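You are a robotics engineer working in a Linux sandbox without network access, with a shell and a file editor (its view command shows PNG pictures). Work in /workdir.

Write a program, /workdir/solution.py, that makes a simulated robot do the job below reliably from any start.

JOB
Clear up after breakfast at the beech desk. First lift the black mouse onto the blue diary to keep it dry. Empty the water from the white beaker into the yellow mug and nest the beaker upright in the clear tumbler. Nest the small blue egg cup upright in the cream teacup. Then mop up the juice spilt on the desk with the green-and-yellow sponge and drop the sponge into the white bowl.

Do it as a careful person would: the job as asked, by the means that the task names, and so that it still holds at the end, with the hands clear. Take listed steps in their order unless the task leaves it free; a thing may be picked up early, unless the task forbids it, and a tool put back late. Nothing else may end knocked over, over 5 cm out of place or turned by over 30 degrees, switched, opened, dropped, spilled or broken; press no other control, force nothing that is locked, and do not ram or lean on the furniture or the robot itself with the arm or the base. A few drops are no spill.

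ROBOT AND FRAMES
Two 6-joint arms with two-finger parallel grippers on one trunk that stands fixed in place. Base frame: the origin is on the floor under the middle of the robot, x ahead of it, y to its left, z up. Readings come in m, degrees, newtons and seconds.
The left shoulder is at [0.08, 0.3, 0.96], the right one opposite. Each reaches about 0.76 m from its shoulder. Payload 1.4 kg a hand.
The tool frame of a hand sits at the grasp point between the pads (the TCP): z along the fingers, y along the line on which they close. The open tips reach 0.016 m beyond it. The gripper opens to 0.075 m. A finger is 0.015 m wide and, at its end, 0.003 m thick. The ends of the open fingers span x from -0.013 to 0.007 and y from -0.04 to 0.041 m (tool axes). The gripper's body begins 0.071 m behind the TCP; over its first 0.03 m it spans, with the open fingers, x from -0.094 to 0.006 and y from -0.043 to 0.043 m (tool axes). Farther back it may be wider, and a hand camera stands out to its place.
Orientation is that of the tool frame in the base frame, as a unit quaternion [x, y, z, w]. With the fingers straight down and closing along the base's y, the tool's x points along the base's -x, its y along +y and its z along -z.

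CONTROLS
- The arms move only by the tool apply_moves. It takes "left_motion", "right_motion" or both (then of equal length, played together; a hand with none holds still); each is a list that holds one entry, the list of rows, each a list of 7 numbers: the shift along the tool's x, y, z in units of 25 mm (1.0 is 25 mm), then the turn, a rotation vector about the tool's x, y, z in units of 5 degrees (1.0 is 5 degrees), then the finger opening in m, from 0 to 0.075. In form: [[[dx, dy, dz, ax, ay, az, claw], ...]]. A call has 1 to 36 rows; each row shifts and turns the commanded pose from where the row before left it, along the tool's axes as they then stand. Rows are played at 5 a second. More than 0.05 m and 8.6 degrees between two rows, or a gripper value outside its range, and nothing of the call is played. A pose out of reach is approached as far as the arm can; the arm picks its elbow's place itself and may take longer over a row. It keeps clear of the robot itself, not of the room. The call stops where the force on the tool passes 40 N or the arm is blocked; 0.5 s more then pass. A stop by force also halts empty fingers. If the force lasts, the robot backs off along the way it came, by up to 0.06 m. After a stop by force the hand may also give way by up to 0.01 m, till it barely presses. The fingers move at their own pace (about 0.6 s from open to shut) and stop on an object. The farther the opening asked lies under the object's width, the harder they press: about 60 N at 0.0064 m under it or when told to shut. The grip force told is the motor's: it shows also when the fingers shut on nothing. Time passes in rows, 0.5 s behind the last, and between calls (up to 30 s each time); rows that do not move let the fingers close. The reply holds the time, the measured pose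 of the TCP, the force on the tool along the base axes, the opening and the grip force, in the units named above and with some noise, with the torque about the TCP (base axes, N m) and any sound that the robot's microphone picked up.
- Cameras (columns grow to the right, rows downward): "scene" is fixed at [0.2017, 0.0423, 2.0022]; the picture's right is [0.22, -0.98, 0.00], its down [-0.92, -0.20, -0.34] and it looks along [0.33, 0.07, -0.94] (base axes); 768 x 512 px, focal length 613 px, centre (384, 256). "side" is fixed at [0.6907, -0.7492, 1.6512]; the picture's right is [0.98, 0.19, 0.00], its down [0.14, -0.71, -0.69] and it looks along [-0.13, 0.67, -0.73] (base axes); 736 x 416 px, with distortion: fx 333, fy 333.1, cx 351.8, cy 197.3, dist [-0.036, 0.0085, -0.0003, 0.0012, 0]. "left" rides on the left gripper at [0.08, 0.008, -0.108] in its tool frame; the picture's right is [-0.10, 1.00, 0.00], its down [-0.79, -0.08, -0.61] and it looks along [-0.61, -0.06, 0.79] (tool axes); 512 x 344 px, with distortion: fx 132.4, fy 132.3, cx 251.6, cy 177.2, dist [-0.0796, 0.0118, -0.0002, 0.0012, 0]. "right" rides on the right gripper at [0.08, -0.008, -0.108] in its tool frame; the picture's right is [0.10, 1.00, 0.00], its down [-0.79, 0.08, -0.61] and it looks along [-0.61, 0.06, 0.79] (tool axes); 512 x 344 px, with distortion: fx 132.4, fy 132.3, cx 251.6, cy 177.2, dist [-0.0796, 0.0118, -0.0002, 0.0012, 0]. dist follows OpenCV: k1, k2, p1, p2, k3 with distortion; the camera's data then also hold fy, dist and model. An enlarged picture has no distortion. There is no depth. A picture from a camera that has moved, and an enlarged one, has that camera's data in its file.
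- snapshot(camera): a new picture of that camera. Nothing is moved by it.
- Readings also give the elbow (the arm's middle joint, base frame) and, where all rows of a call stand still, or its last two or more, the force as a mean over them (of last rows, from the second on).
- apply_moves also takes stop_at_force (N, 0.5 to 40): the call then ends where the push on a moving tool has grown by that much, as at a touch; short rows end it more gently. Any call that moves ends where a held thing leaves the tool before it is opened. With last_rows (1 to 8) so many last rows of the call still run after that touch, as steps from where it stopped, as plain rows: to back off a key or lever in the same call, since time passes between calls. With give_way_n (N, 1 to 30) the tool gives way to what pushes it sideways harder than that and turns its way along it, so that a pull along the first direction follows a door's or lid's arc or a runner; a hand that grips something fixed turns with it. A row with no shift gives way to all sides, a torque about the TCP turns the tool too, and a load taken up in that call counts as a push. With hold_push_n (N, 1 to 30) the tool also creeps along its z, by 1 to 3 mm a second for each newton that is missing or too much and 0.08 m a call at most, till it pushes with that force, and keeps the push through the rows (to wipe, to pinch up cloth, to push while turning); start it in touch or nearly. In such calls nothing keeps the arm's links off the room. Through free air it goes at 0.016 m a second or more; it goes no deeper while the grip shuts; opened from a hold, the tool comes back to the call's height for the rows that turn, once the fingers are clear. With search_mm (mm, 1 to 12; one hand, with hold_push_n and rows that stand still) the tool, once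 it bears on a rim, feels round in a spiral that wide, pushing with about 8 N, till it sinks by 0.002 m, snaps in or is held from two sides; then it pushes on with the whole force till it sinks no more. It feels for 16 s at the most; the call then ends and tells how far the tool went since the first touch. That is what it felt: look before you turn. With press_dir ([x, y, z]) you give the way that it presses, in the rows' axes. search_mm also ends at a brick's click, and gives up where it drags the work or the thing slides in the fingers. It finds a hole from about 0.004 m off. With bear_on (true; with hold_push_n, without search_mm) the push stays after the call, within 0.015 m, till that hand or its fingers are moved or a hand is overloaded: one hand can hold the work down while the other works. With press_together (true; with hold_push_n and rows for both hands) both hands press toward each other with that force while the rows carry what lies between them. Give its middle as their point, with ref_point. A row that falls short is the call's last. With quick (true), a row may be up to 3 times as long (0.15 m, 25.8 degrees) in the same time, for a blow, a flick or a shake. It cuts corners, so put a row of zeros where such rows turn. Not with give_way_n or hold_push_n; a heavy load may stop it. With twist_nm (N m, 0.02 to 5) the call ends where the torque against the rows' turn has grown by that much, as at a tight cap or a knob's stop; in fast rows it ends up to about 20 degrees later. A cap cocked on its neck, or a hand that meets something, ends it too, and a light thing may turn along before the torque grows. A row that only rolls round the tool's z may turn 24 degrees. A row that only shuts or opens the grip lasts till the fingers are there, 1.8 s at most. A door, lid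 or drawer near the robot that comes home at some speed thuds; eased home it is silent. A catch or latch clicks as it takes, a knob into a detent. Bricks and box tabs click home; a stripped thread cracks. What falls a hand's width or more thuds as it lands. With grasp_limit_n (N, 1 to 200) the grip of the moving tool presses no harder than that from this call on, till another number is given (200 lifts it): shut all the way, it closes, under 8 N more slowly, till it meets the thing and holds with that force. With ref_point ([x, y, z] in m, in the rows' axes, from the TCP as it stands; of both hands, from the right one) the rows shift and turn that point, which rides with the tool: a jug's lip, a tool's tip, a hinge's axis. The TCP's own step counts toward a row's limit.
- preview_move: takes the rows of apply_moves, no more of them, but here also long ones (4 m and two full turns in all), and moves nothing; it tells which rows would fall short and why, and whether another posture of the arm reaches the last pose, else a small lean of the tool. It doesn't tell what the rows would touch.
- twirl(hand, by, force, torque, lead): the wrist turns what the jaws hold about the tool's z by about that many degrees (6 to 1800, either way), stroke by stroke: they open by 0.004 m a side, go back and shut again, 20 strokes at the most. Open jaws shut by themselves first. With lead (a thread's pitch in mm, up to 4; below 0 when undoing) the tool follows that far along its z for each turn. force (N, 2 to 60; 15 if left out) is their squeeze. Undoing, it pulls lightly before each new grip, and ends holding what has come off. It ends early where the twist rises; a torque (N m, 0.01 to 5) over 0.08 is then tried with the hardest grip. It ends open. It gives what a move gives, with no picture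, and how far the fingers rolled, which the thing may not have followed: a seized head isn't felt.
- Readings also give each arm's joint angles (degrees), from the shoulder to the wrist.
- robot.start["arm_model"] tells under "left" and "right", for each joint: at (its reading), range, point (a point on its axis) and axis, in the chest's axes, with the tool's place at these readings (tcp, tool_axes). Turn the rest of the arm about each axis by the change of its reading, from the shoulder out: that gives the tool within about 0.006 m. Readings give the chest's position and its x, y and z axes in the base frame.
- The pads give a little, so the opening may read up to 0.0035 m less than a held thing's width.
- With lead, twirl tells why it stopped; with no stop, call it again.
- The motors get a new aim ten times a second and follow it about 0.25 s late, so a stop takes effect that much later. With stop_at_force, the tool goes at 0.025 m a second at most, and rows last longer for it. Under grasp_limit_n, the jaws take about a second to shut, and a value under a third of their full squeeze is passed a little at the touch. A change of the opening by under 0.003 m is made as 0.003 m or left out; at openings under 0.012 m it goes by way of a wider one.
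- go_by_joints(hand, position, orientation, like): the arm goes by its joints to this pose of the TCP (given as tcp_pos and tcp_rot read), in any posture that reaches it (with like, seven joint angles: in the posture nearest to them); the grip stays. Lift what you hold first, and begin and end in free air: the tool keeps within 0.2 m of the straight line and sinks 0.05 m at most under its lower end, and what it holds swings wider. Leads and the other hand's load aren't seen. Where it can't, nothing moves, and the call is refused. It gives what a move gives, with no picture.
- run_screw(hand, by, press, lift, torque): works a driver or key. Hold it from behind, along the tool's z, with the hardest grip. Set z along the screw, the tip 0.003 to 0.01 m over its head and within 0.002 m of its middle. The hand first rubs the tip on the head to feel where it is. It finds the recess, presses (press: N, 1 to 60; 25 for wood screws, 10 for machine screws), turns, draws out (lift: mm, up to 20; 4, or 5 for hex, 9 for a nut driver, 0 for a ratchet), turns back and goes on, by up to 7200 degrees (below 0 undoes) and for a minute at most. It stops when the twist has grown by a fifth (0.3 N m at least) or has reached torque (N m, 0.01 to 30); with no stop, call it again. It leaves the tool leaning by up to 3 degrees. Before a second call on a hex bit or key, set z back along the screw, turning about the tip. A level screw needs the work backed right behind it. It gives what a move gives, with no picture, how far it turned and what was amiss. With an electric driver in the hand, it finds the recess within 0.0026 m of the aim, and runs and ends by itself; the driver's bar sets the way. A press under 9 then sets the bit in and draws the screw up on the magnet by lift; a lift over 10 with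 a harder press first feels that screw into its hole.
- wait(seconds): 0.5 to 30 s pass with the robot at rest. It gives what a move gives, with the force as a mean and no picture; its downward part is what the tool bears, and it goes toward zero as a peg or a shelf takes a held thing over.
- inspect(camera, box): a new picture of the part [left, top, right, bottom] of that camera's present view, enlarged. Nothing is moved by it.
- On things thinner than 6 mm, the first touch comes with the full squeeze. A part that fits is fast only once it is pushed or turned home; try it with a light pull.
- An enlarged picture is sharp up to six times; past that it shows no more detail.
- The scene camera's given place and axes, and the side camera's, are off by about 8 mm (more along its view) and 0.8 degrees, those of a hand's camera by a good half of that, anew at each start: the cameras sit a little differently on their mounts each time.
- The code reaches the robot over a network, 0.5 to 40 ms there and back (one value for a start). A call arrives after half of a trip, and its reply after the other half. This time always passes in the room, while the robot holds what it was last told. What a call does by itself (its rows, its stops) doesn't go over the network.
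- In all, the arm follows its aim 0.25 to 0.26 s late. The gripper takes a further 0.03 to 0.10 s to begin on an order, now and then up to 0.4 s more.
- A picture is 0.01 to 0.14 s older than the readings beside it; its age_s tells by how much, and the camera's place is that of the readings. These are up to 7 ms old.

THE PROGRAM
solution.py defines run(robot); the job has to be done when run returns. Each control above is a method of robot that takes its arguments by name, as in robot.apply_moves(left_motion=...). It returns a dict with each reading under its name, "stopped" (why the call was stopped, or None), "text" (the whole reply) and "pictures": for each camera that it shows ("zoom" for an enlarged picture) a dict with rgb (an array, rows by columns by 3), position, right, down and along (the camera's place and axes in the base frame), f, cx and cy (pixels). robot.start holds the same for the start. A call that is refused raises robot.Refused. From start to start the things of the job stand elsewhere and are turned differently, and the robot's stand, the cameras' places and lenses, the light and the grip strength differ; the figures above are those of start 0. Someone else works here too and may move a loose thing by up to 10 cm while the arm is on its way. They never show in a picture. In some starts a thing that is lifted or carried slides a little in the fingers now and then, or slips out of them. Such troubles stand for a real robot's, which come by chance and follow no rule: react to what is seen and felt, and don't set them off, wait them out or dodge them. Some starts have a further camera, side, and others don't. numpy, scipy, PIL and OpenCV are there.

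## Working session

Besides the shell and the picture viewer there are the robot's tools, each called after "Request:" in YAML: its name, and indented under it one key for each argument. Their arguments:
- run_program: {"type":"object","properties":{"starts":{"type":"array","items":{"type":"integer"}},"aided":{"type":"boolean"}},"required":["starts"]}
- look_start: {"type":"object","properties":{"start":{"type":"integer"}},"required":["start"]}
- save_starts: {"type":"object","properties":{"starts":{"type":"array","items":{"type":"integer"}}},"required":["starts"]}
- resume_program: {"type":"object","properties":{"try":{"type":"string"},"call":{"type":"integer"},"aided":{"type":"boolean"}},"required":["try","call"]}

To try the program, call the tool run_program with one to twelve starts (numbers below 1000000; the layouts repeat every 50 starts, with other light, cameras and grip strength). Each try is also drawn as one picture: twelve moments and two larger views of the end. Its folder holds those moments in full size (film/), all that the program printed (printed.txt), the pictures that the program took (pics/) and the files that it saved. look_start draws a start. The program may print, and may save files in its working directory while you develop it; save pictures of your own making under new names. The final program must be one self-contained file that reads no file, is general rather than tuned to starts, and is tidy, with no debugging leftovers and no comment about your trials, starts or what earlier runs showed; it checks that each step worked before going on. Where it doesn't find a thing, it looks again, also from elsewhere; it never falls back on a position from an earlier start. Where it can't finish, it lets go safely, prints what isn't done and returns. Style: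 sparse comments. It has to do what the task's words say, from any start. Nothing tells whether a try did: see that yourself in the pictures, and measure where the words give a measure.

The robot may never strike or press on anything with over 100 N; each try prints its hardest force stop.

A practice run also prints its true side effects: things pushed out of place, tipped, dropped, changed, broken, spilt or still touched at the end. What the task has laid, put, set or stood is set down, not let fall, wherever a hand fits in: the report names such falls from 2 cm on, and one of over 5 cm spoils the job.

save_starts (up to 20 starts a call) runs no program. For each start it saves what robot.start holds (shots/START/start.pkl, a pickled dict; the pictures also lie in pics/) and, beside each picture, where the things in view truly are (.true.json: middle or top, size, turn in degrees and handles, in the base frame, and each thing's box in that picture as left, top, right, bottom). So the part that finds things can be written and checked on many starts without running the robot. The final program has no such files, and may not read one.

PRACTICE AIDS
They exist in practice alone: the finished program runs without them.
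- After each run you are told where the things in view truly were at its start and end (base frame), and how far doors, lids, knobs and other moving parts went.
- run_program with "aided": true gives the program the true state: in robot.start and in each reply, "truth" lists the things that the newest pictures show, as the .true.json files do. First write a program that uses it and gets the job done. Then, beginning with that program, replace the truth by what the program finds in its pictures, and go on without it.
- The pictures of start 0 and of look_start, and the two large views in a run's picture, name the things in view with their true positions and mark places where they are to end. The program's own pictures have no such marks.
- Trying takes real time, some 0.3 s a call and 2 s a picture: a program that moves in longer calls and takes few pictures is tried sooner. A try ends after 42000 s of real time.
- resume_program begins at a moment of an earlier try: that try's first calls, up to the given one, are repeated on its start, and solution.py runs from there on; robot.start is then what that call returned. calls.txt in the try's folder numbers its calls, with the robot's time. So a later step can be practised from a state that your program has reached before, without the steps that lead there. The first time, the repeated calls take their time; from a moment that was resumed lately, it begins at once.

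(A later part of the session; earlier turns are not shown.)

```bash
cd /workdir; cat src/d_arm.py src/e_survey.py
```

```text
# ---------------------------------------------------------------- the arm's geometry

DOWN = np.diag([-1.0, 1.0, -1.0])
OPEN = 0.075
NO = 1000.0


def tool(heading, pitch, bank=0.0):
    """Tool axes: fingers leaning by pitch toward heading, the closing line tilted by bank."""
    heading, pitch, bank = np.broadcast_arrays(heading, pitch, bank)
    return about(2, heading) @ about(0, bank) @ about(1, -pitch) @ DOWN


class Chain:
    """Closed-form kinematics. Joints: heading, shoulder, elbow, wrist pitch, wrist yaw, roll."""

    def __init__(self, start, hand):
        model = start["arm_model"][hand]
        point = np.array(model["point"]) + start["chest position"]
        axis = unit(model["axis"])
        R = Rotation.from_matrix(np.array(model["tool_axes"]).T).as_matrix()
        tcp = np.array(model["tcp"]) + start["chest position"]
        wrist = point[6] + axis[6] * ((point[5] - point[6]) @ axis[6])
        self.base = point[0] * [1, 1, 0]
        self.wrist = R.T @ (wrist - tcp)
        flat = about(2, -bearing(wrist - self.base))
        shoulder, elbow, hinge, wrist = ((np.array([point[1], point[3], point[4], wrist]) - self.base) @ flat.T)[:, ::2]
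        self.shoulder = shoulder
        self.upper, self.fore, self.neck = norm(elbow - shoulder), norm(hinge - elbow), norm(wrist - hinge)
        z = flat @ R[:, 2]
        now = np.cumsum(np.array(model["at"])[[1, 3, 4]])
        self.zero = now + [bearing(elbow - shoulder), bearing(hinge - elbow), bearing([-z[2], z[0]])]
        limits = np.array(model["range"], float)[[0, 1, 3, 4, 5, 6]]
        limits[0] = -80, 80
        limits[4] -= limits[4].mean()
        self.low, self.high = limits.T

    def forward(self, q):
        """TCP, tool axes, and the joints' places and axes."""
        q = np.asarray(q, float)
        angle = np.radians(self.zero - np.cumsum(q[..., 1:4], -1))[..., None]
        out = level(q[..., 0])
        side = np.cross(UP, out)
        shoulder = self.base + out * self.shoulder[0] + UP * self.shoulder[1]
        elbow = shoulder + self.upper * (out * np.cos(angle[..., 0, :]) + UP * np.sin(angle[..., 0, :]))
        hinge = elbow + self.fore * (out * np.cos(angle[..., 1, :]) + UP * np.sin(angle[..., 1, :]))
        neck = out * np.sin(angle[..., 2, :]) - UP * np.cos(angle[..., 2, :])
        wrist = hinge + self.neck * neck
        R = (about(2, q[..., 0]) @ about(1, -np.degrees(angle[..., 2, 0])) @ about(0, q[..., 4])
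             @ DOWN @ about(2, q[..., 5]))
        places = np.stack([self.base + 0 * out, shoulder, elbow, hinge, wrist, wrist], -2)
        axes = np.stack([UP + 0 * out, side, side, side, np.cross(neck, side), R[..., 2]], -2)
        return wrist - R @ self.wrist, R, places, axes

    def inverse(self, p, R):
        """Joints for a pose, and how many degrees they keep from their ends (below zero: out of reach)."""
        wrist = p + R @ self.wrist - self.base
        heading = np.degrees(np.arctan2(wrist[..., 1], wrist[..., 0]))
        local = about(2, -heading) @ R
        pitch = np.arctan2(local[..., 0, 2], -local[..., 2, 2])
        yaw = np.degrees(np.arcsin(np.clip(local[..., 1, 2], -1, 1)))
        roll = np.degrees(np.arctan2(local[..., 1, 0], local[..., 1, 1]))
        x = norm(wrist[..., :2]) - self.neck * np.sin(pitch) - self.shoulder[0]
        z = wrist[..., 2] + self.neck * np.cos(pitch) - self.shoulder[1]
        span = np.hypot(x, z)
        bend = np.arccos(np.clip((span ** 2 - self.upper ** 2 - self.fore ** 2) / (2 * self.upper * self.fore), -1, 1))
        upper = np.arctan2(z, x) + np.arctan2(self.fore * np.sin(bend), self.upper + self.fore * np.cos(bend))
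        sums = self.zero - np.degrees(np.stack([upper, upper - bend, pitch], -1))
        q = np.concatenate([heading[..., None], np.diff(sums, axis=-1, prepend=0), yaw[..., None], roll[..., None]], -1)
        spare = np.minimum(q - self.low, self.high - q).min(-1)
        return q, np.minimum(spare, (self.upper + self.fore - 0.004 - span) * 500)


@functools.lru_cache(64)
def hand_points(width, camera_side):
    """Balls (x, y, z, radius) that fill the hand, in tool axes, and how many of them are the fingers'."""
    fingers, rest = [], []
    for side in (-1, 1):
        for z, far, thick in ((0.0145, -0.008, 0.003), (0.008, -0.015, 0.004), (0.0, -0.022, 0.005),
                              (-0.01, -0.029, 0.008), (-0.022, -0.038, 0.012), (-0.034, -0.05, 0.018),
                              (-0.046, -0.066, 0.024)):
            r = thick / 2
            fingers += [[x, side * (width / 2 + r), z, r] for x in np.linspace(0.006 - r, far + r, 3 if z > -0.03 else 4)]
        rest += [[x, side * (width / 2 + y), -0.062, 0.01] for x in np.linspace(-0.085, -0.003, 6) for y in (0.008, 0.022)]
    rest += [[x, y, -0.086, 0.015] for x in np.linspace(-0.08, -0.008, 4) for y in (-0.029, 0, 0.029)]
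    rest += [[-0.044, 0, z, 0.031] for z in (-0.115, -0.14)] + [[-0.044, 0, -0.175, 0.042], [-0.083, 0, -0.113, 0.022]]
    rest += [[x, camera_side * 0.008 * (x + 0.044) / 0.13, -0.12, 0.008] for x in np.linspace(-0.005, 0.07, 6)]
    rest += [[0.087, camera_side * 0.009, -0.118, 0.018]]
    return np.array(fingers + rest), len(fingers)


def hand_blocks(width):
    """Convex blocks that cover what the hand hides from its own camera."""
    blocks = [np.array([[x, y, z] for x in (-0.094, 0.008) for y in (-0.07, 0.07) for z in (-0.056, -0.1)])]
    for side in (-1, 1):
        levels = ((0.017, -0.011, 0.004), (0.0, -0.025, 0.007), (-0.06, -0.09, 0.032))
        blocks.append(np.array([[x, side * (width / 2 + y), z] for z, far, thick in levels
                                for x in (far, 0.007) for y in (-0.001, thick)]))
    return blocks


def tool_view(picture, p, R):
    """A hand camera's picture with the camera's place in tool axes."""
    view = View(picture)
    view.p, view.R = R.T @ (view.p - p), R.T @ view.R
    return view


def mount_error(view, width):
    """Where the hand camera sits against its given place, from the fingertips in its picture."""
    fingers = [Thing("finger" + sign, [0, float(sign + "0.5") * width, 0]) for sign in "-+"]
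    given = view.p.copy()
    spread = np.diag(np.r_[[0.004] * 3, [0.004] * 3] ** 2)
    start = search(view, fingers, spread, np.zeros(3))
    share, _ = fit(view, fingers, {}, spread, np.zeros(3), start=start)
    return view.p - given, min(share.get(f.name, (0, 0))[0] for f in fingers)


# ---------------------------------------------------------------- the desk from above

AREA = np.array([[0.9, 0.84, DESK], [0.36, -0.84, DESK]])
NAMES = ("diary", "bowl", "teacup", "mug", "tumbler", "beaker", "egg cup", "mouse", "sponge")
CUPS = NAMES[1:7]
CLUTTER_HEIGHT = 0.04
FAR = 0.85


def flattened(view, lift=0.0, pixel=0.001):
    """A view redrawn as if its camera looked straight down on the desk."""
    place = view.p + UP * lift
    f = (place[2] - DESK) / pixel
    size = tuple(np.round((AREA[0] - AREA[1])[1::-1] / pixel).astype(int))
    centre = (AREA[0] - place)[1::-1] / pixel
    rays = view.R.T @ np.array([[0, -1, centre[1]], [-1, 0, centre[0]], [0, 0, -f]])
    warp = np.array([[view.f, 0, view.centre[0]], [0, view.f, view.centre[1]], [0, 0, 1]]) @ rays
    shown = cv2.blur(np.pad(1 - view.hidden[3:-3, 3:-3], 3), (5, 5))
    rgb, shown = (cv2.warpPerspective(image, warp, size, flags=cv2.INTER_LINEAR | cv2.WARP_INVERSE_MAP)
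                  for image in (view.raw, shown))
    ahead = rays[2, 0] * np.arange(size[0]) + rays[2, 1] * np.arange(size[1])[:, None] + rays[2, 2] > 0
    picture = dict(rgb=rgb, f=f, cx=centre[0] + 0.5, cy=centre[1] + 0.5, position=place,
                   right=[0, -1, 0], down=[-1, 0, 0], along=[0, 0, -1])
    return picture, (shown * ahead).astype(np.float32)


def plan_view(views, lift=0.0):
    """Views from one place joined into one that looks straight down; later ones lie on top of the first."""
    joined, shown = flattened(views[0], lift)
    for view in views[1:]:
        picture, weight = flattened(view, lift)
        if weight.sum() > 100:
            rgb, weight = picture["rgb"], weight[..., None]
            gain = (joined["rgb"] * weight).sum((0, 1)) / (rgb * weight).sum((0, 1))
            joined["rgb"] += (np.minimum(rgb * gain, 255) - joined["rgb"]) * weight
    view = View(joined)
    view.hidden[shown < 0.5] = 1
    return view


def peaks(score, count, apart):
    score, found = score.copy(), []
    for _ in range(count):
        _, value, _, at = cv2.minMaxLoc(score)
        found.append((value, at))
        cv2.circle(score, at, apart, -1, -1)
    return found


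class Finder:
    """Looks for things in a plan view."""

    STEP = 2

    def __init__(self, view):
        self.view = view
        small = self.shrink(view.rgb)
        dx, dy = (cv2.Sobel(small, -1, *order) / 4 / (0.5 * norm(small)[..., None] + 40) for order in ((1, 0), (0, 1)))
        strength = (dx * dx + dy * dy).sum(-1) + 0.07 ** 2
        self.edges = (dx * dx - dy * dy).sum(-1) / strength, 2 * (dx * dy).sum(-1) / strength
        self.like = {name: self.shrink(like * (1 - view.hidden)) for name, like in view.like.items()}

    def shrink(self, image):
        return cv2.resize(image, None, fx=1 / self.STEP, fy=1 / self.STEP, interpolation=cv2.INTER_AREA)

    def grid(self, z, extent):
        pixel = self.STEP * (self.view.p[2] - z) / self.view.f
        n = int(extent / pixel) + 1
        down, right = np.mgrid[-n:n + 1, -n:n + 1].astype(np.float32) * pixel
        return -down, -right

    def mean(self, image, kernel):
        return cv2.filter2D(image, -1, kernel.astype(np.float32) / kernel.sum(), borderType=cv2.BORDER_CONSTANT)

    def place(self, at, z, foot):
        return self.view.on_plane((np.array(at) + 0.5) * self.STEP - 0.5, z) * [1, 1, 0] + UP * foot

    def cups(self, name, foot):
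        cup = Thing(name, UP * foot)
        x, y = self.grid(cup.top[2], cup.radius + 0.02)
        r = np.hypot(x, y) + 1e-6
        ring = np.exp(-0.5 * ((r - cup.radius + 0.001) / 0.0015) ** 2)
        kernels = (y * y - x * x) / r ** 2, 2 * x * y / r ** 2
        score = sum(cv2.filter2D(e, -1, (ring * k / ring.sum()).astype(np.float32)) for e, k in zip(self.edges, kernels))
        if name != "tumbler":
            score *= ramp(self.mean(self.like["white"], r < cup.radius - 0.003), 0.0, 0.4)
        if name in ("mug", "egg cup"):
            score *= ramp(self.mean(self.like[HUE[name]], r < cup.radius + 0.015), -0.01, 0.05)
        return [(value, Thing(name, self.place(at, cup.top[2], foot))) for value, at in peaks(score, 5, 12) if value > 0.12]

    def blocks(self, name, foot):
        half = PIECES[name][0].max(0)
        z = foot + half[2] * (0.5 if name == "mouse" else 1)
        x, y = self.grid(z, norm(half[:2]) + 0.01)
        scores, yaws = [], np.arange(0, 180, 7.5 if name == "diary" else 15)
        for yaw in yaws:
            c, s, _ = level(yaw)
            a, b = np.abs(c * x + s * y), np.abs(c * y - s * x)
            inner, outer = ((np.hypot if name == "mouse" else np.maximum)(a / (half[0] + m), b / (half[1] + m)) < 1
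                            for m in (0, 0.009))
            kernel = inner / inner.sum() - (outer & ~inner) / (outer & ~inner).sum()
            scores.append(cv2.filter2D(self.like[HUE[name]], -1, kernel.astype(np.float32)))
        best = np.argmax(scores, 0)
        return [(value, Thing(name, self.place(at, z, foot), about(2, yaws[best[at[::-1]]])))
                for value, at in peaks(np.max(scores, 0), 3, 25) if value > 0.2]

    def tries(self, name, foot=DESK):
        return (self.cups if name in CUPS else self.blocks)(name, foot)

    def confirm(self, thing, others=()):
        """Fits the thing to the picture and tells how well it lies there."""
        yaw = 0 if thing.name in CUPS else 0.2
        fit(self.view, [thing, *others], {thing.name: [0.01, 0.01, 0, 0, 0, yaw]}, reaches=(9, 6, 4, 3), only=thing.name)
        share, size = agreement(self.view, [thing, *others], thing.name).get(thing.name, (0, 0))
        return share * min(1, size / 20)

    def find(self, name, others, foot=DESK):
        """The likeliest place of a thing that stands apart from the others."""
        found = [(self.confirm(thing, others) + 0.3 * value, thing) for value, thing in self.tries(name, foot)
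                 if all(gap(other, thing.p + UP * 0.01) > 0.012 for other in others)]
        score, thing = max(found, key=lambda pair: pair[0], default=(0, None))
        return thing if score > 0.62 else None

    def guest(self, name, host):
        """The thing as it stands on or in its host, if it does."""
        for value, thing in self.tries(name, host.p[2] + FLOOR[host.name]):
            x, y, _ = np.abs((thing.p - host.p) @ host.R)
            inside = x < 0.08 and y < 0.035 if host.name == "diary" else np.hypot(x, y) < host.radius - 0.6 * thing.radius
            if inside and value > 0.3:
                return thing
        return None

    def handle(self, cup, things):
        angles = np.arange(0, 360, 4.0)
        points = cup.p + level(angles)[:, None] * (cup.radius + np.linspace(0.008, 0.022, 5))[:, None]
        bodies = self.covered([thing.moved(handle=False) for thing in things], 2)
        like = self.view.like[HUE[cup.name]] * (1 - bodies) + 0.25 * bodies
        score = sum(sample(like, self.view.project(points + UP * cup.height * part)).mean(1) for part in (0.4, 0.6, 0.8))
        beside = np.maximum(np.roll(score, 6), np.roll(score, -6))
        return float(angles[np.argmax(score + np.roll(score, 1) + np.roll(score, -1) - 2 * beside)])

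    def covered(self, things, margin):
        mask = np.zeros_like(self.view.hidden)
        for thing in things:
            for piece in thing.pieces() + thing.handle_piece():
                paint(self.view, mask, piece)
        return cv2.dilate(mask, disc(margin))

    def height_error(self, things):
        """By how much the camera is higher than given, from the sizes of the things."""
        rows = []
        for name, (P, g, offset, plain) in measure(self.view, things, 4).items():
            if name in ("diary", "bowl", "teacup", "mug", "beaker"):
                lever = np.sum(g * (P - P.mean(0)) * [1, 1, 0], 1)
                shifts = np.c_[g[:, :2]] * np.sqrt(plain)[:, None]
                both = np.c_[lever, offset] * np.sqrt(plain)[:, None]
                rows.append(both - shifts @ np.linalg.lstsq(shifts, both, rcond=None)[0])
        lever, offset = np.concatenate(rows + [[[100.0, 0.0]]]).T
        return -float(lever @ offset / (lever @ lever)) * (self.view.p[2] - DESK)

    def front_edge(self):
        """A point of the desk's front edge, and the level direction from it onto the desk."""
        x, heading = (grid.ravel() for grid in np.meshgrid(np.arange(AREA[1, 0], 0.62, 0.001), np.arange(-10, 10, 0.25)))
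        middle, inward = np.c_[x, 0 * x, DESK + 0 * x], level(heading)
        points = middle[:, None] + np.cross(UP, inward)[:, None] * np.linspace(-0.55, 0.6, 24)[:, None]
        step = self.view.like["wood"] * np.log(self.view.rgb[..., 1] + 20)
        inside, beyond = (sample(step, self.view.project(points + inward[:, None] * d)) for d in (0.002, -0.002))
        k = np.argmax((inside - beyond).mean(1))
        return middle[k], inward[k]

    def on_desk(self, edge, margin):
        down, right = np.indices(self.view.hidden.shape)
        return (self.view.on_plane(np.dstack([right, down]), DESK) - edge[0]) @ edge[1] > margin

    def clutter(self, things, edge):
        """Distance from whatever else stands on the desk."""
        other = (self.view.like["wood"] < 0.3) & (self.covered(things, 9) < 0.5) & self.on_desk(edge, 0.03)
        other = cv2.morphologyEx((other & (self.view.hidden < 0.5)).astype(np.uint8), cv2.MORPH_OPEN, disc(5))
        return cv2.distanceTransform(1 - other, cv2.DIST_L2, 5) * (self.view.p[2] - DESK) / self.view.f

    def wet(self, things, edge):
        """Patches of the desk within a grey line, as a liquid has at its rim: their points, and how like a puddle each is."""
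        bare = (self.view.like["wood"] > 0.3) & (self.covered(things, 3) < 0.5) & self.on_desk(edge, 0.002)
        bare = cv2.morphologyEx((bare & (self.view.hidden < 0.5)).astype(np.uint8), cv2.MORPH_CLOSE, disc(1))
        inner = cv2.erode(bare, disc(3)) > 0
        if not inner.any():
            return []
        depth = cv2.GaussianBlur(np.log((self.view.rgb[..., 0] + 4) / (self.view.rgb[..., 2] + 4)), (0, 0), 0.9)
        line = cv2.morphologyEx(depth, cv2.MORPH_BLACKHAT, disc(5)) * inner
        grain = max(np.percentile(line[inner], 85), 0.012)
        count, labels = cv2.connectedComponents(cv2.dilate((line > 1.8 * grain).astype(np.uint8), disc(2)))
        patches = []
        for k in np.flatnonzero(np.bincount(labels[line > 3 * grain], minlength=count)[1:] > 8) + 1:
            hull = cv2.convexHull(cv2.findNonZero((labels == k).astype(np.uint8)))
            patch, likeness = cv2.fillConvexPoly(np.zeros_like(bare), hull, 1), 0.0
            inward = cv2.distanceTransform(patch, cv2.DIST_L2, 3)
            rim, core = inner & (inward > 1) & (inward < 5), inner & (inward > 12)
            around = inner & (cv2.dilate(patch, np.ones((21, 21))) > patch)
            if rim.any() and core.any() and around.any():
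                lined = np.mean(labels[rim] > 0) - 2 * np.mean(labels[core] > 0)
                likeness = lined * ramp(np.median(depth[core]) - np.median(depth[around]), 0.01, 0.05)
            patches.append((self.desk_points(patch), likeness))
        return patches

    def desk_points(self, mask):
        down, right = np.nonzero(mask[::3, ::3])
        return self.view.on_plane(3 * np.c_[right, down], DESK)

    def puddle(self, patches, things):
        """The patch that is most like a puddle, with what things may hide of it."""
        scores = [likeness * min(len(points), 700) * (points[:, 0].mean() < 0.78) for points, likeness in patches]
        if max(scores, default=0) < 100:
            return None
        middle = patches[np.argmax(scores)][0].mean(0)
        points = np.concatenate([points for points, _ in patches if norm(points.mean(0) - middle) < 0.06])
        middle, radius = cv2.minEnclosingCircle(points[:, :2].astype(np.float32))
        hidden = self.desk_points(self.covered(things, 6))
        hidden = hidden[norm(hidden[:, :2] - middle) < radius]
        for thing in things:
            hidden = hidden[gap(thing, hidden) > 0.008]
        mask = np.zeros_like(self.view.hidden)
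        paint(self.view, mask, np.r_[points, hidden])
        return self.desk_points(mask)


class Scene:
    """What stands where."""

    def __init__(self):
        self.things = {}
        self.hosts = {}
        self.view = self.edge = self.clutter = None

    def without(self, name):
        rest = copy.copy(self)
        rest.things = {other: thing for other, thing in self.things.items() if other != name}
        return rest

    def adding(self, thing):
        more = copy.copy(self)
        more.things = {**self.things, thing.name: thing}
        return more

    def clutter_gap(self, points):
        flat = points.reshape(-1, 3) * [1, 1, 0] + UP * DESK
        right, down = np.clip(np.round(self.view.project(flat)), 0, self.view.size - 1).astype(int).T
        return outside(self.clutter[down, right].reshape(points.shape[:-1]) - 0.001, points[..., 2] - DESK - CLUTTER_HEIGHT)

    def gaps(self, points, skip=(), hollow=()):
        """How far the points are from everything but the desk top."""
        least = np.minimum(self.clutter_gap(points), FAR - points[..., 0])
        for name, thing in self.things.items():
            if name not in skip:
                near = norm(points - thing.p) < thing.radius + thing.height + 0.06
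                if near.any():
                    least[near] = np.minimum(least[near], gap(thing, points[near], name in hollow))
        return least

    def desk_gaps(self, points):
        return outside(points[..., 2] - DESK, (self.edge[0] - points) @ self.edge[1])
```

```bash
cd /workdir; cat src/f_hand.py src/g_plan.py
```

```text
# ---------------------------------------------------------------- moving a hand

PLAY = np.array([0.24, 0.72, 0.38, 0.3, 0.28, 0.22])
WIDE_BOX, FINGER_BOX = [60, 0, 450, 262], [165, 130, 345, 250]


class Offsets:
    """Kalman filter of how far the hands truly lie from their readings, in the overhead picture's frame.

    The state holds that frame's own shift, turn and stretch, and for each arm the joints' offsets,
    their sag, the tool's offset and a rest that holds only near the last look.
    """

    FRAME = [0.015, 0.015, 0.001, 0.012, 0.003, 0.003, 0.002]
    JOINTS = [0.5, 1.4, 1.6, 2.0, 1.2, 1.4]
    SAG = [1.5, 1.5, 0.4]
    TOOL = [0.0015] * 3 + [0.006] * 3
    REST = [0.002] * 3 + [0.01] * 3

    def __init__(self):
        spreads = np.array(self.FRAME + 2 * (self.JOINTS + self.SAG + self.TOOL + self.REST))
        self.mean, self.cov = 0 * spreads, np.diag(spreads ** 2)
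        self.last = {}

    def block(self, hand):
        first = 7 if hand.name == "left" else 28
        return np.r_[:7, first:first + 21]

    def features(self, hand, q):
        p, R, places, axes = hand.chain.forward(q)
        joints = np.radians(np.concatenate([np.cross(axes, p[..., None, :] - places), axes], -1)).swapaxes(-1, -2)
        H = np.zeros(joints.shape[:-1] + (28,))
        x, y = p[..., 0] - 0.6, p[..., 1]
        H[..., :3, :3] = np.eye(3)
        H[..., 0, 3], H[..., 1, 3], H[..., 5, 3] = -y, x, 1
        H[..., 0, 4], H[..., 1, 5], H[..., 0, 6], H[..., 1, 6] = x, y, y, x
        H[..., 7:13] = joints
        load = np.stack([norm((places[..., 4, :] - hand.chain.base)[..., :2]) - 0.45] * 2 + [norm(R[..., :2, 2]) - 0.6], -1)
        H[..., 13:16] = joints[..., 1:4] * load[..., None, :]
        H[..., :3, 16:19] = H[..., 3:, 19:22] = R
        H[..., 22:] = np.eye(6)
        return H

    def at(self, hand, q):
        return self.features(hand, q) @ self.mean[self.block(hand)]

    def fade(self, hand, q):
        """Forgets the rest as the arm goes elsewhere. Returns the covariance of the offset there."""
        block = self.block(hand)
        keep, rest = 0.8 * np.exp(-norm(q - self.last.get(hand.name, q)) / 25), block[-6:]
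        self.last[hand.name] = q
        self.mean[rest] *= keep
        self.cov[rest] *= keep
        self.cov[:, rest] *= keep
        self.cov[rest, rest] += (1 - keep ** 2) * np.square(self.REST)
        H = self.features(hand, q)
        return H @ self.cov[np.ix_(block, block)] @ H.T

    def learn(self, hand, q, change, left):
        block, H = self.block(hand), self.features(hand, q)
        before = H @ self.cov[np.ix_(block, block)] @ H.T
        gain = self.cov[:, block] @ H.T @ np.linalg.inv(before)
        self.mean += gain @ change
        self.cov += gain @ (left - before) @ gain.T


def between(a, b, t):
    """Poses on the straight way from a to b."""
    t = np.asarray(t)[..., None]
    return a[0] + t * (b[0] - a[0]), a[1] @ turn(t * turn_of(a[1].T @ b[1]))


def way_length(a, b):
    """Length of the way between two poses, a turn counted by the arc of the hand's edge."""
    return float(max(norm(b[0] - a[0]), 0.3 * norm(turn_of(a[1].T @ b[1]))))


def surface_points(name):
    if name in PROFILES:
        profile = [point for part in PROFILES[name] for point in part]
        radii, heights = np.array(sorted(profile, key=lambda point: point[1])).T
        z = np.linspace(0, heights.max(), 7)
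        return lathe(zip(np.interp(z, heights, radii), z), 12)
    piece = PIECES[name][0]
    return piece[np.linspace(0, len(piece) - 1, 67).astype(int)]


class Hand:
    """One arm. Its poses are true ones, as far as the looks have shown, not the motors' readings.

    aim holds the commanded joints, rest where friction leaves them, and bias what the readings show beyond that.
    """

    def __init__(self, robot, name, offsets):
        self.robot, self.name, self.offsets = robot, name, offsets
        self.side = 1 if name == "left" else -1
        self.chain = Chain(robot.start, name)
        self.reading = robot.start
        self.opening = min(self.width, OPEN)
        self.mount = self.held = self.held_width = None
        self.restart()

    def restart(self):
        self.aim = self.rest = self.q
        self.bias, self.gain = np.zeros(6), 1.0

    @property
    def width(self):
        return float(self.reading[self.name + "_width"])

    @property
    def read(self):
        return np.array(self.reading[self.name + "_tcp_pos"]), Rotation.from_quat(self.reading[self.name + "_tcp_rot"]).as_matrix()

    @property
    def q(self):
        return self.chain.inverse(*self.read)[0]

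    @property
    def pose(self):
        (p, R), offset = self.read, self.offsets.at(self, self.q)
        return p + offset[:3], turn(offset[3:]) @ R

    def carried(self, pose=None):
        p, R = pose or self.pose
        return self.held.moved(p + R @ self.held.p, R @ self.held.R)

    def carried_at(self, pose):
        thing = self.carried(pose)
        return thing.p, thing.R

    def outward(self, p):
        return bearing(p - self.chain.base)

    def joints(self, p, R, bias=0.0):
        """Joints that bring the hand to true poses, and the degrees they have to spare."""
        shape = np.broadcast_shapes(p.shape[:-1], R.shape[:-2])
        p, R = np.broadcast_to(p, shape + (3,)).reshape(-1, 3), np.broadcast_to(R, shape + (3, 3)).reshape(-1, 3, 3).copy()
        q, spare = self.chain.inverse(p, R)
        near = spare > -12
        for _ in range(2 if near.any() else 0):
            offset = self.offsets.at(self, q[near]) + bias
            q[near], spare[near] = self.chain.inverse(p[near] - offset[:, :3], turn(-offset[:, 3:]) @ R[near])
        return q.reshape(shape + (6,)), spare.reshape(shape)

    def room(self, scene, p, R, width, held=None, touch=(), hollow=()):
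        """For each pose, how far the fingers, the rest of the hand and its load keep from everything.

        The fingers may touch what is named in touch.
        """
        balls, fingers = hand_points(width, self.side)
        points = p[:, None] + balls[:, :3] @ R.swapaxes(1, 2)
        ends = np.minimum(scene.gaps(points[:, :fingers], touch, hollow), 2 * scene.desk_gaps(points[:, :fingers]))
        body = np.minimum(scene.gaps(points[:, fingers:], (), hollow), scene.desk_gaps(points[:, fingers:]))
        rooms = [(ends - balls[:fingers, 3]).min(1), (body - balls[fingers:, 3]).min(1), np.ones(len(p))]
        if held:
            load = p[:, None] + (surface_points(held.name) @ held.R.T + held.p) @ R.swapaxes(1, 2)
            rooms[2] = np.minimum(scene.gaps(load, touch, hollow), scene.desk_gaps(load)).min(1)
        return np.array(rooms)

    def strain(self, scene, p, R, width, held=None, touch=(), hollow=(), wanted=(0.012, 0.025, 0.012)):
        """The cost of poses: it grows as room or reach gets scarce, and is huge where there is none."""
        shape = np.broadcast_shapes(p.shape[:-1], R.shape[:-2])
        p, R = np.broadcast_to(p, shape + (3,)).reshape(-1, 3), np.broadcast_to(R, shape + (3, 3)).reshape(-1, 3, 3)
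        spare = self.joints(p, R)[1]
        cost = np.where(spare < 0, NO * (1 - spare), 4 * ramp(spare, 7, 0) ** 2)
        ok = spare >= 0
        if ok.any():
            rooms = self.room(scene, p[ok], R[ok], width, held, touch, hollow)
            lack = np.maximum(1 - rooms / np.array(wanted)[:, None], 0)
            cost[ok] += np.sum(np.where(lack > 1, NO * lack, 8 * lack ** 3), 0)
        return cost.reshape(shape)

    def play(self, aims, **options):
        """Commands these joints, one row for each."""
        places, axes = self.chain.forward(np.array([self.aim, *aims]))[:2]
        rows = []
        for a, b in zip(zip(places, axes), zip(places[1:], axes[1:])):
            rotation = turn_of(a[1].T @ b[1])
            count = int(max(norm(b[0] - a[0]) / 0.049, np.degrees(norm(rotation)) / 8.5)) + 1
            for R in between(a, b, np.arange(count) / count)[1]:
                rows.append([*((b[0] - a[0]) @ R / 0.025 / count), *(np.degrees(rotation) / 5 / count), self.opening])
        for first in range(0, len(rows), 36):
            motion = {self.name + "_motion": [np.array(rows[first:first + 36]).tolist()]}
            self.reading = self.robot.apply_moves(**motion, **options)
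            if self.reading["stopped"]:
                self.restart()
                raise Trouble("the %s hand was stopped: %s" % (self.name, self.reading["stopped"]))
        for self.aim in aims:
            self.rest = np.clip(self.rest, self.aim - PLAY, self.aim + PLAY)
        if self.held and self.width < 0.55 * self.held_width:
            raise Trouble("the %s has slipped out" % self.held.name)

    def way(self, poses, speed):
        """Joints, one set for each row, along the poses; it starts and ends gently."""
        (p, R), offset = self.chain.forward(self.rest)[:2], self.offsets.at(self, self.rest) + self.bias
        poses = [(p + offset[:3], turn(offset[3:]) @ R), *poses]
        along = np.cumsum([0] + [way_length(a, b) + 1e-6 for a, b in zip(poses, poses[1:])])
        cruise = along[-1] / speed / 0.2
        ease = min(cruise, 3)
        count = max(int(np.ceil(cruise + ease)), 3)
        pace = np.minimum(np.minimum(np.arange(1, count + 1), np.arange(count, 0, -1)), ease + 1)
        at = np.cumsum(pace) / pace.sum() * along[-1]
        legs = np.clip(np.searchsorted(along, at) - 1, 0, len(poses) - 2)
        steps = [between(poses[k], poses[k + 1], (s - along[k]) / (along[k + 1] - along[k])) for k, s in zip(legs, at)]
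        q = self.joints(np.array([s[0] for s in steps]), np.array([s[1] for s in steps]), self.bias)[0]
        return np.clip(q, self.chain.low + PLAY, self.chain.high - PLAY)

    def move(self, *poses, speed=0.15, pressing=False):
        """Goes through the poses, with the joints' play taken up ahead."""
        lead, before, aims = self.aim - self.rest, self.rest, []
        for q in self.way(poses, speed):
            lead = np.clip(lead + np.clip(8 * (q - before), -PLAY, PLAY), -PLAY, PLAY)
            aims.append(q + lead)
            before = q
        self.play(aims)
        if not pressing:
            (p, R), (read_p, read_R) = self.chain.forward(self.rest)[:2], self.read
            news = np.r_[read_p - p, turn_of(read_R @ R.T)] - self.bias
            self.bias = self.bias + news * (0.8 if norm(news[:3]) > 0.009 else self.gain)
            self.gain = max(self.gain / (1 + self.gain), 0.35)

    def rise(self, height, speed=0.1):
        p, R = self.pose
        self.move((p + UP * height, R), speed=speed)

    def grip(self, opening, **options):
        """Moves the fingers, with the joints eased so that the hand does not creep meanwhile."""
        self.play([(self.aim + self.rest) / 2, self.rest])
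        self.opening, self.gain = float(np.clip(opening, 0, OPEN)), 0.6
        self.play([self.rest] * 2, **options)

    def lowest(self, R, held):
        """How far the hand and its load reach below the TCP."""
        balls = hand_points(OPEN, self.side)[0]
        points = np.r_[balls[:, :3], surface_points(held.name) @ held.R.T + held.p] if held else balls[:, :3]
        return float(np.max(-points @ R[2]))

    def route(self, scene, start, goal, width, held=None, margin=0.02):
        """The cheapest of several ways over the things between two poses, and its cost."""
        best = None
        over_all = DESK + 0.115 + max(self.lowest(start[1], held), self.lowest(goal[1], held))
        for height in (0, *(DESK + np.arange(0.08, 0.27, 0.02))):
            for back in (0, 0.04, 0.09):
                if 0 < height < min(start[0][2], goal[0][2]):
                    continue
                corners = [(p + UP * max(height - p[2], 0) - back * level(self.outward(p)), R) for p, R in (start, goal)]
                poses = [start, *corners, goal]
                lengths = [way_length(a, b) for a, b in zip(poses, poses[1:])]
                cost = 8 * sum(lengths) + 25 * lengths[1] * ramp(over_all - min(p[2] for p, _ in corners), 0, 0.06)
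                if best and cost > best[1]:
                    continue
                legs = [between(a, b, (np.arange(n) + 0.5) / n) for a, b, n in
                        zip(poses, poses[1:], (int(length / 0.02) + 1 for length in lengths)) if way_length(a, b) > 1e-4]
                if legs:
                    p, R = (np.concatenate(part) for part in zip(*legs))
                    cost += 0.4 * self.strain(scene, p, R, width, held, wanted=(margin, margin + 0.01, margin)).sum()
                if not best or cost < best[1]:
                    best = poses[1:], cost
        return best

    def free_route(self, scene, goal, must=False):
        poses, cost = self.route(scene, self.pose, goal, self.width, self.held)
        if cost > NO and not must:
            raise Trouble("no free way for the %s hand" % self.name)
        return poses

    def travel(self, scene, goal, speed, must=False):
        self.move(*self.free_route(scene, goal, must), speed=speed)


# ---------------------------------------------------------------- planning

TIP_HEIGHT = {"mouse": 0.008, "beaker": 0.07, "egg cup": 0.037, "sponge": 0.01}
GRIP_FORCE = {"mouse": 30, "beaker": 30, "egg cup": 20, "sponge": 12}
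GRIP_WIDTH = {"mouse": 0.064, "beaker": 0.063, "egg cup": 0.048, "sponge": 0.05}
FLOOR = {"diary": 0.02, "tumbler": 0.012, "teacup": 0.007, "bowl": 0.021, "spot": 0.0}
DROPS = np.r_[0:0.0161:0.002, 0.019, 0.024, 0.03, 0.037]
HOVER = 0.055
TILTS = np.array([0, 15, 30, 45, 60, 75, 90, 106.0])
LIP_SHORT = np.array([0.05, 0.03, 0.019, 0.014, 0.013, 0.012, 0.011, 0.01])
LIP_HIGH = np.array([0.035, 0.05, 0.046, 0.034, 0.025, 0.02, 0.018, 0.018])
LIPS = np.r_[-120:-29:10, 30:121:10]
SOLE = np.array([0.038, 0.013])


def grid(*axes):
    return [a.ravel() for a in np.meshgrid(*axes, indexing="ij")]


def tip_drop(R, width=OPEN):
    """How far the fingers reach below the TCP."""
    balls, fingers = hand_points(width, 1)
    return np.max(balls[:fingers, 3] - R[..., 2, :] @ balls[:fingers, :3].T, -1)


def in_hand(thing, p, R):
    axes = about(2, bearing(np.cross(R[:, 1], UP))) if thing.name in CUPS else thing.R
    return thing.moved(R.T @ (thing.p - p), R.T @ axes)


def hand_pose(held, p, R):
    """The tool's poses that put the held thing at these poses."""
    axes = R @ held.R.T
    return p - axes @ held.p, axes


def grips(hand, scene, thing):
    """Ways to take a thing from above, the easiest of each lean: cost, place of the TCP, tool axes."""
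    if thing.name in CUPS:
        pitch, bank, heading = grid(np.arange(5, 76, 5.0), [0.0], hand.outward(thing.p) + np.arange(-84, 85, 7))
        cost = 0.5 * ((heading - hand.outward(thing.p)) / 60) ** 2
    else:
        slack = (-12, -6, 0, 6, 12) if thing.name == "sponge" else (-5, 0, 5)
        pitch, bank, flip, skew = grid(np.arange(-20, 66, 5.0), np.arange(-15, 16, 5.0), [0, 180], slack)
        heading = thing.yaw + flip + skew
        cost = 4 * (bank / 15) ** 2 + (skew / slack[0]) ** 2
    R = tool(heading, pitch, bank)
    p = thing.p + UP * (tip_drop(R) + TIP_HEIGHT[thing.name] - 0.003 * ramp(np.abs(bank), 0, 10))[:, None]
    cost += ((pitch - (55 if thing.name == "beaker" else 30)) / 20) ** 2
    for lift, weight in ((HOVER, 0.5), (0, 1), (HOVER / 2, 0.5)):
        ok = cost < NO
        cost[ok] += weight * hand.strain(scene, p[ok] + UP * lift, R[ok], OPEN, touch=[thing.name])
    best = {}
    for k in np.argsort(cost):
        if cost[k] < NO / 2:
            best.setdefault((pitch[k], bank[k]), (float(cost[k]), p[k], R[k]))
    return list(best.values())


def placing(hand, scene, held, host, near=None):
    """The easiest way to stand the held thing on or in its host: cost, and the tool's poses over it and there."""
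    spot = host.p + UP * FLOOR[host.name]
    shifts = [0.0]
    if host.name == "diary":
        shifts = np.arange(-0.02, 0.051, 0.01)
    yaw, short, shift = grid(np.arange(0, 360, 6.0), DROPS if host.name in CUPS else [0.0], shifts)
    along = host.R[:, 0] * np.sign(host.R[:, 0] @ scene.edge[1])
    spots = spot + along * shift[:, None]
    p, R = hand_pose(held, spots + UP * short[:, None], about(2, yaw))
    lift = host.top[2] + 0.02 - spot[2] - short
    cost = 6 * (short / 0.015) ** 2 + ((shift - 0.015 * (host.name == "diary")) / 0.04) ** 2
    cost += 0.5 * (wrap(np.degrees(np.arctan2(-R[:, 0, 1], R[:, 1, 1])) - hand.outward(spot)) / 60) ** 2
    if host.name == "diary":
        cost += 6 * np.sin(np.radians(yaw - host.yaw)) ** 2
    if near is not None:
        cost += 20 * norm(R[:, :, 1] - near[:, 1])
    width = GRIP_WIDTH[held.name]
    cost += 0.5 * hand.strain(scene, p + UP * lift[:, None], R, width, held)
    ok = cost < NO / 2
    if ok.any():
        cost[ok] += hand.strain(scene, p[ok], R[ok], min(width + 0.006, OPEN), hollow=[host.name], wanted=(0.004, 0.02, 1))
    k = np.argmin(cost)
    return float(cost[k]), (p[k] + UP * lift[k], R[k]), (p[k], R[k]), float(short[k])


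def pour_poses(held, mug, toward, lip, extra):
    """The tool's poses as the beaker tips toward a heading over a point of its rim, which stays by the mug."""
    toward, lip = np.asarray(toward)[..., None], np.asarray(lip)[..., None]
    R = about(2, toward) @ about(1, TILTS) @ about(2, -lip)
    spot = mug.top - level(toward) * LIP_SHORT[:, None] + UP * (LIP_HIGH + extra)[..., None]
    rim = level(lip) * held.radius + UP * held.height
    return hand_pose(held, spot - (R @ rim[..., None])[..., 0], R)


def pouring(hand, scene, held, mug):
    """The easiest way to empty the held beaker into the mug: cost, and the arguments for pour_poses."""
    toward, lip = grid(np.arange(0, 360, 10.0), LIPS)
    ok = hand.joints(*pour_poses(held, mug, toward, lip, 0))[1].min(1) > 0
    if not ok.any():
        return NO, None
    toward, lip, extras = toward[ok], lip[ok], np.array([0, 0.008, 0.016, 0.026, 0.04, 0.06])
    costs = np.array([hand.strain(scene, *pour_poses(held, mug, toward, lip, extra), GRIP_WIDTH["beaker"], held,
                                  wanted=(0.012, 0.018, 0.008)) + (extra / np.where(TILTS > 20, 0.025, 0.06)) ** 2
                      for extra in extras])
    total = costs.min(0).mean(1) + costs.min(0).max(1) + 3 * ((np.abs(lip) - 60) / 40) ** 2
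    k = np.argmin(total)
    return float(total[k]), (toward[k], lip[k], extras[costs[:, k].argmin(0)])


def best_grip(hand, scene, thing, later, to_beat=NO / 2):
    """The grip that is easiest together with what comes later: cost, place of the TCP, tool axes."""
    best = to_beat, None, None
    others = scene.without(thing.name)
    for cost, p, R in grips(hand, scene, thing):
        if cost < best[0]:
            cost += later(hand, others, in_hand(thing, p, R))
            best = min(best, (cost, p, R), key=lambda grip: grip[0])
    return best


def free_spots(scene, thing, spots, yaws):
    """How far the thing would keep from the others and from the desk's edge at these places."""
    points = spots[:, None] + surface_points(thing.name) @ about(2, yaws).swapaxes(1, 2)
    return np.minimum(scene.gaps(points, [thing.name]).min(1), (spots - scene.edge[0]) @ scene.edge[1] - 0.035)


def presses(hand, scene, thing, opening):
    """Ways to set the fingertips on top of a thing: their costs, places of the TCP and tool axes."""
    pitch, skew = grid(np.arange(10, 71, 5.0), np.arange(-180, 180, 7.5))
    R = tool(thing.yaw + skew, pitch)
    toe = 0.015 * R[:, :, 2] + 0.003 * R[:, :, 0]
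    top = thing.height - (0.004 if thing.name == "mouse" else 0)
    p = thing.p - toe * [1, 1, 0] + UP * (top + tip_drop(R))[:, None]
    sideways = opening / 2 * np.abs(np.cos(np.radians(skew)))
    cost = 2 * hand.strain(scene, p + UP * 0.03, R, opening, touch=[thing.name]) + ((pitch - 30) / 30) ** 2
    cost += 3 * ramp(sideways, 0.012, 0.02) ** 2 + NO * (sideways > 0.02)
    return cost[cost < NO], p[cost < NO], R[cost < NO]


def nudging(hand, scene, thing, later, to_beat):
    """A way to turn and draw a thing, pressed with the fingertips, to where it is easier to take.

    Returns the cost, the opening and the tool's poses.
    """
    others, outward = scene.without(thing.name), hand.outward(thing.p)
    crosswise = wrap(outward - thing.yaw, 180)
    twist, near, aside = grid(np.arange(-75, 76, 15.0), [0, 0.02, 0.04, 0.07], np.arange(-0.06, 0.061, 0.03))
    shift = level(outward + 90) * aside[:, None] - level(outward) * near[:, None]
    steps = np.linspace(0, 1, 9)
    room = np.array([free_spots(scene, thing, thing.p + shift * t, thing.yaw + twist * t) for t in steps])
    cost = (twist / 60) ** 2 + norm(shift) / 0.05 + 8 * np.maximum(1 - room[1:].min(0) / 0.025, 0) ** 2
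    cost[room[1:].min(0) < np.minimum(room[0], 0.012) - 0.002] = NO
    guess = cost + (wrap(crosswise - twist, 180) / 30) ** 2 + norm((thing.p + shift - hand.chain.base)[:, :2]) / 0.02
    options = [(opening, *presses(hand, scene, thing, opening)) for opening in (0.056, 0.03)]

    best = to_beat, None, None
    for k in np.argsort(guess)[:70]:
        turns, then = about(2, twist[k] * steps), None
        for opening, start, p, R in options:
            total = cost[k] + start + (opening < 0.04) * (1 + (twist[k] / 20) ** 2)
            worth = total < best[0]
            if not worth.any():
                continue
            places = thing.p + shift[k] * steps[:, None] + np.einsum("sij,nj->nsi", turns, p[worth] - thing.p)
            axes = turns @ R[worth][:, None]
            total = total[worth] + hand.strain(others, places - UP * 0.006, axes, opening, wanted=(0.016, 0.035, 1)).max(1)
            i = np.argmin(total)
            if total[i] < best[0] and then is None:
                there = thing.moved(thing.p + shift[k], turns[-1] @ thing.R)
                then = best_grip(hand, others.adding(there), there, later, best[0] - cost[k])[0]
            if then is not None and total[i] + then < best[0]:
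                best = total[i] + then, opening, list(zip(places[i], axes[i]))
    return best


def taking(hand, scene, thing, later, may_nudge=True):
    """The easier of a grip and a nudge: the cost, then the grip's pose or else the nudge's opening and poses."""
    cost, p, R = best_grip(hand, scene, thing, later)
    if may_nudge and cost > 7 and thing.name not in CUPS and norm((thing.p - hand.chain.base)[:2]) < 0.8:
        easier, opening, poses = nudging(hand, scene, thing, later, cost - 1)
        if poses:
            return easier, None, (opening, poses)
    return cost, (p, R), None


def parking_spot(hand, scene, held, toward, avoid):
    """A free spot on the desk, near one point and clear of others, where the hand can stand what it holds."""
    x, y = grid(np.arange(0.06, 0.2, 0.015), np.arange(-0.6, 0.6, 0.015))
    spots = scene.edge[0] + scene.edge[1] * x[:, None] + np.cross(UP, scene.edge[1]) * y[:, None]
    room = scene.gaps(spots + UP * 0.015) - held.radius
    if len(avoid):
        room = np.minimum(room, norm(spots[:, None] - avoid).min(1) - held.radius)
    costs = 30 * norm(spots - toward) + 10 * ramp(room, 0.06, 0.015) ** 2 + NO * (room < 0.015)
    costs += NO * (norm((spots - hand.chain.base)[:, :2]) > 0.64)
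    best = NO / 2, None
    for k in np.argsort(costs)[:30]:
        if costs[k] < best[0]:
            spot = Thing("spot", spots[k])
            best = min(best, (costs[k] + placing(hand, scene, held, spot)[0], spot), key=lambda pair: pair[0])
    return best[1]


def strokes(hand, scene, wet):
    """Strokes across the held sponge's width that cover the wet points: its axes, and its places at their ends."""
    best = NO, None, []
    for yaw in np.arange(0, 360, 15.0):
        R = about(2, yaw)
        flat = (wet @ R)[:, :2]
        lanes, stops = (np.arange(low - 0.8 * half, high + half, 0.006) for low, high, half in zip(flat.min(0), flat.max(0), SOLE))
        places = np.stack(np.broadcast_arrays(lanes[:, None], stops, DESK), -1) @ R.T
        p, axes = hand_pose(hand.held, places, R)
        if hand.joints(p.mean((0, 1)), axes)[1] < 0:
            continue
        cost = hand.strain(scene, p + UP * 0.02, axes, hand.width, hand.held, wanted=(0.018, 0.025, 0.018))
        cost = np.maximum(cost, hand.strain(scene, p, axes, hand.width, wanted=(0.012, 0.025, 1)))
        runs = [(i, run) for i in range(len(lanes)) for run in np.split(np.arange(len(stops)), np.flatnonzero(cost[i] > 3))]
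        runs = [(i, run[cost[i, run] <= 3]) for i, run in runs]
        left, found = np.ones(len(wet), bool), []
        total = (wrap(bearing(np.cross(axes[:, 1], UP)) - hand.outward(wet.mean(0))) / 50) ** 2
        while left.any() and len(found) < 3:
            options = []
            for i, run in runs:
                aside = np.abs(flat[:, 0] - lanes[i])
                under = left & (aside < SOLE[0])
                if len(run):
                    under &= (flat[:, 1] > stops[run[0]] - SOLE[1]) & (flat[:, 1] < stops[run[-1]] + SOLE[1])
                if len(run) and under.any():
                    ends = np.sort([flat[under, 1].min() + SOLE[1] / 2, flat[under, 1].max() - SOLE[1] / 2])
                    ends = np.clip(np.round((ends - stops[0]) / 0.006).astype(int), run[0], run[-1])
                    effort = cost[i, ends[0]:ends[1] + 1].max() / 3 + (aside[under].max() / SOLE[0]) ** 2
                    options.append((effort - 30 * under.sum() / left.sum(), effort, under, places[i, ends]))
            if not options:
                break
            _, effort, under, ends = min(options, key=lambda option: option[0])
            left, total = left & ~under, total + effort + 1
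            found.append(sorted(ends, key=lambda end: end @ scene.edge[1]))
        best = min(best, (total + 60 * left.mean(), R, found), key=lambda plan: plan[0])
    return best[1:]
```

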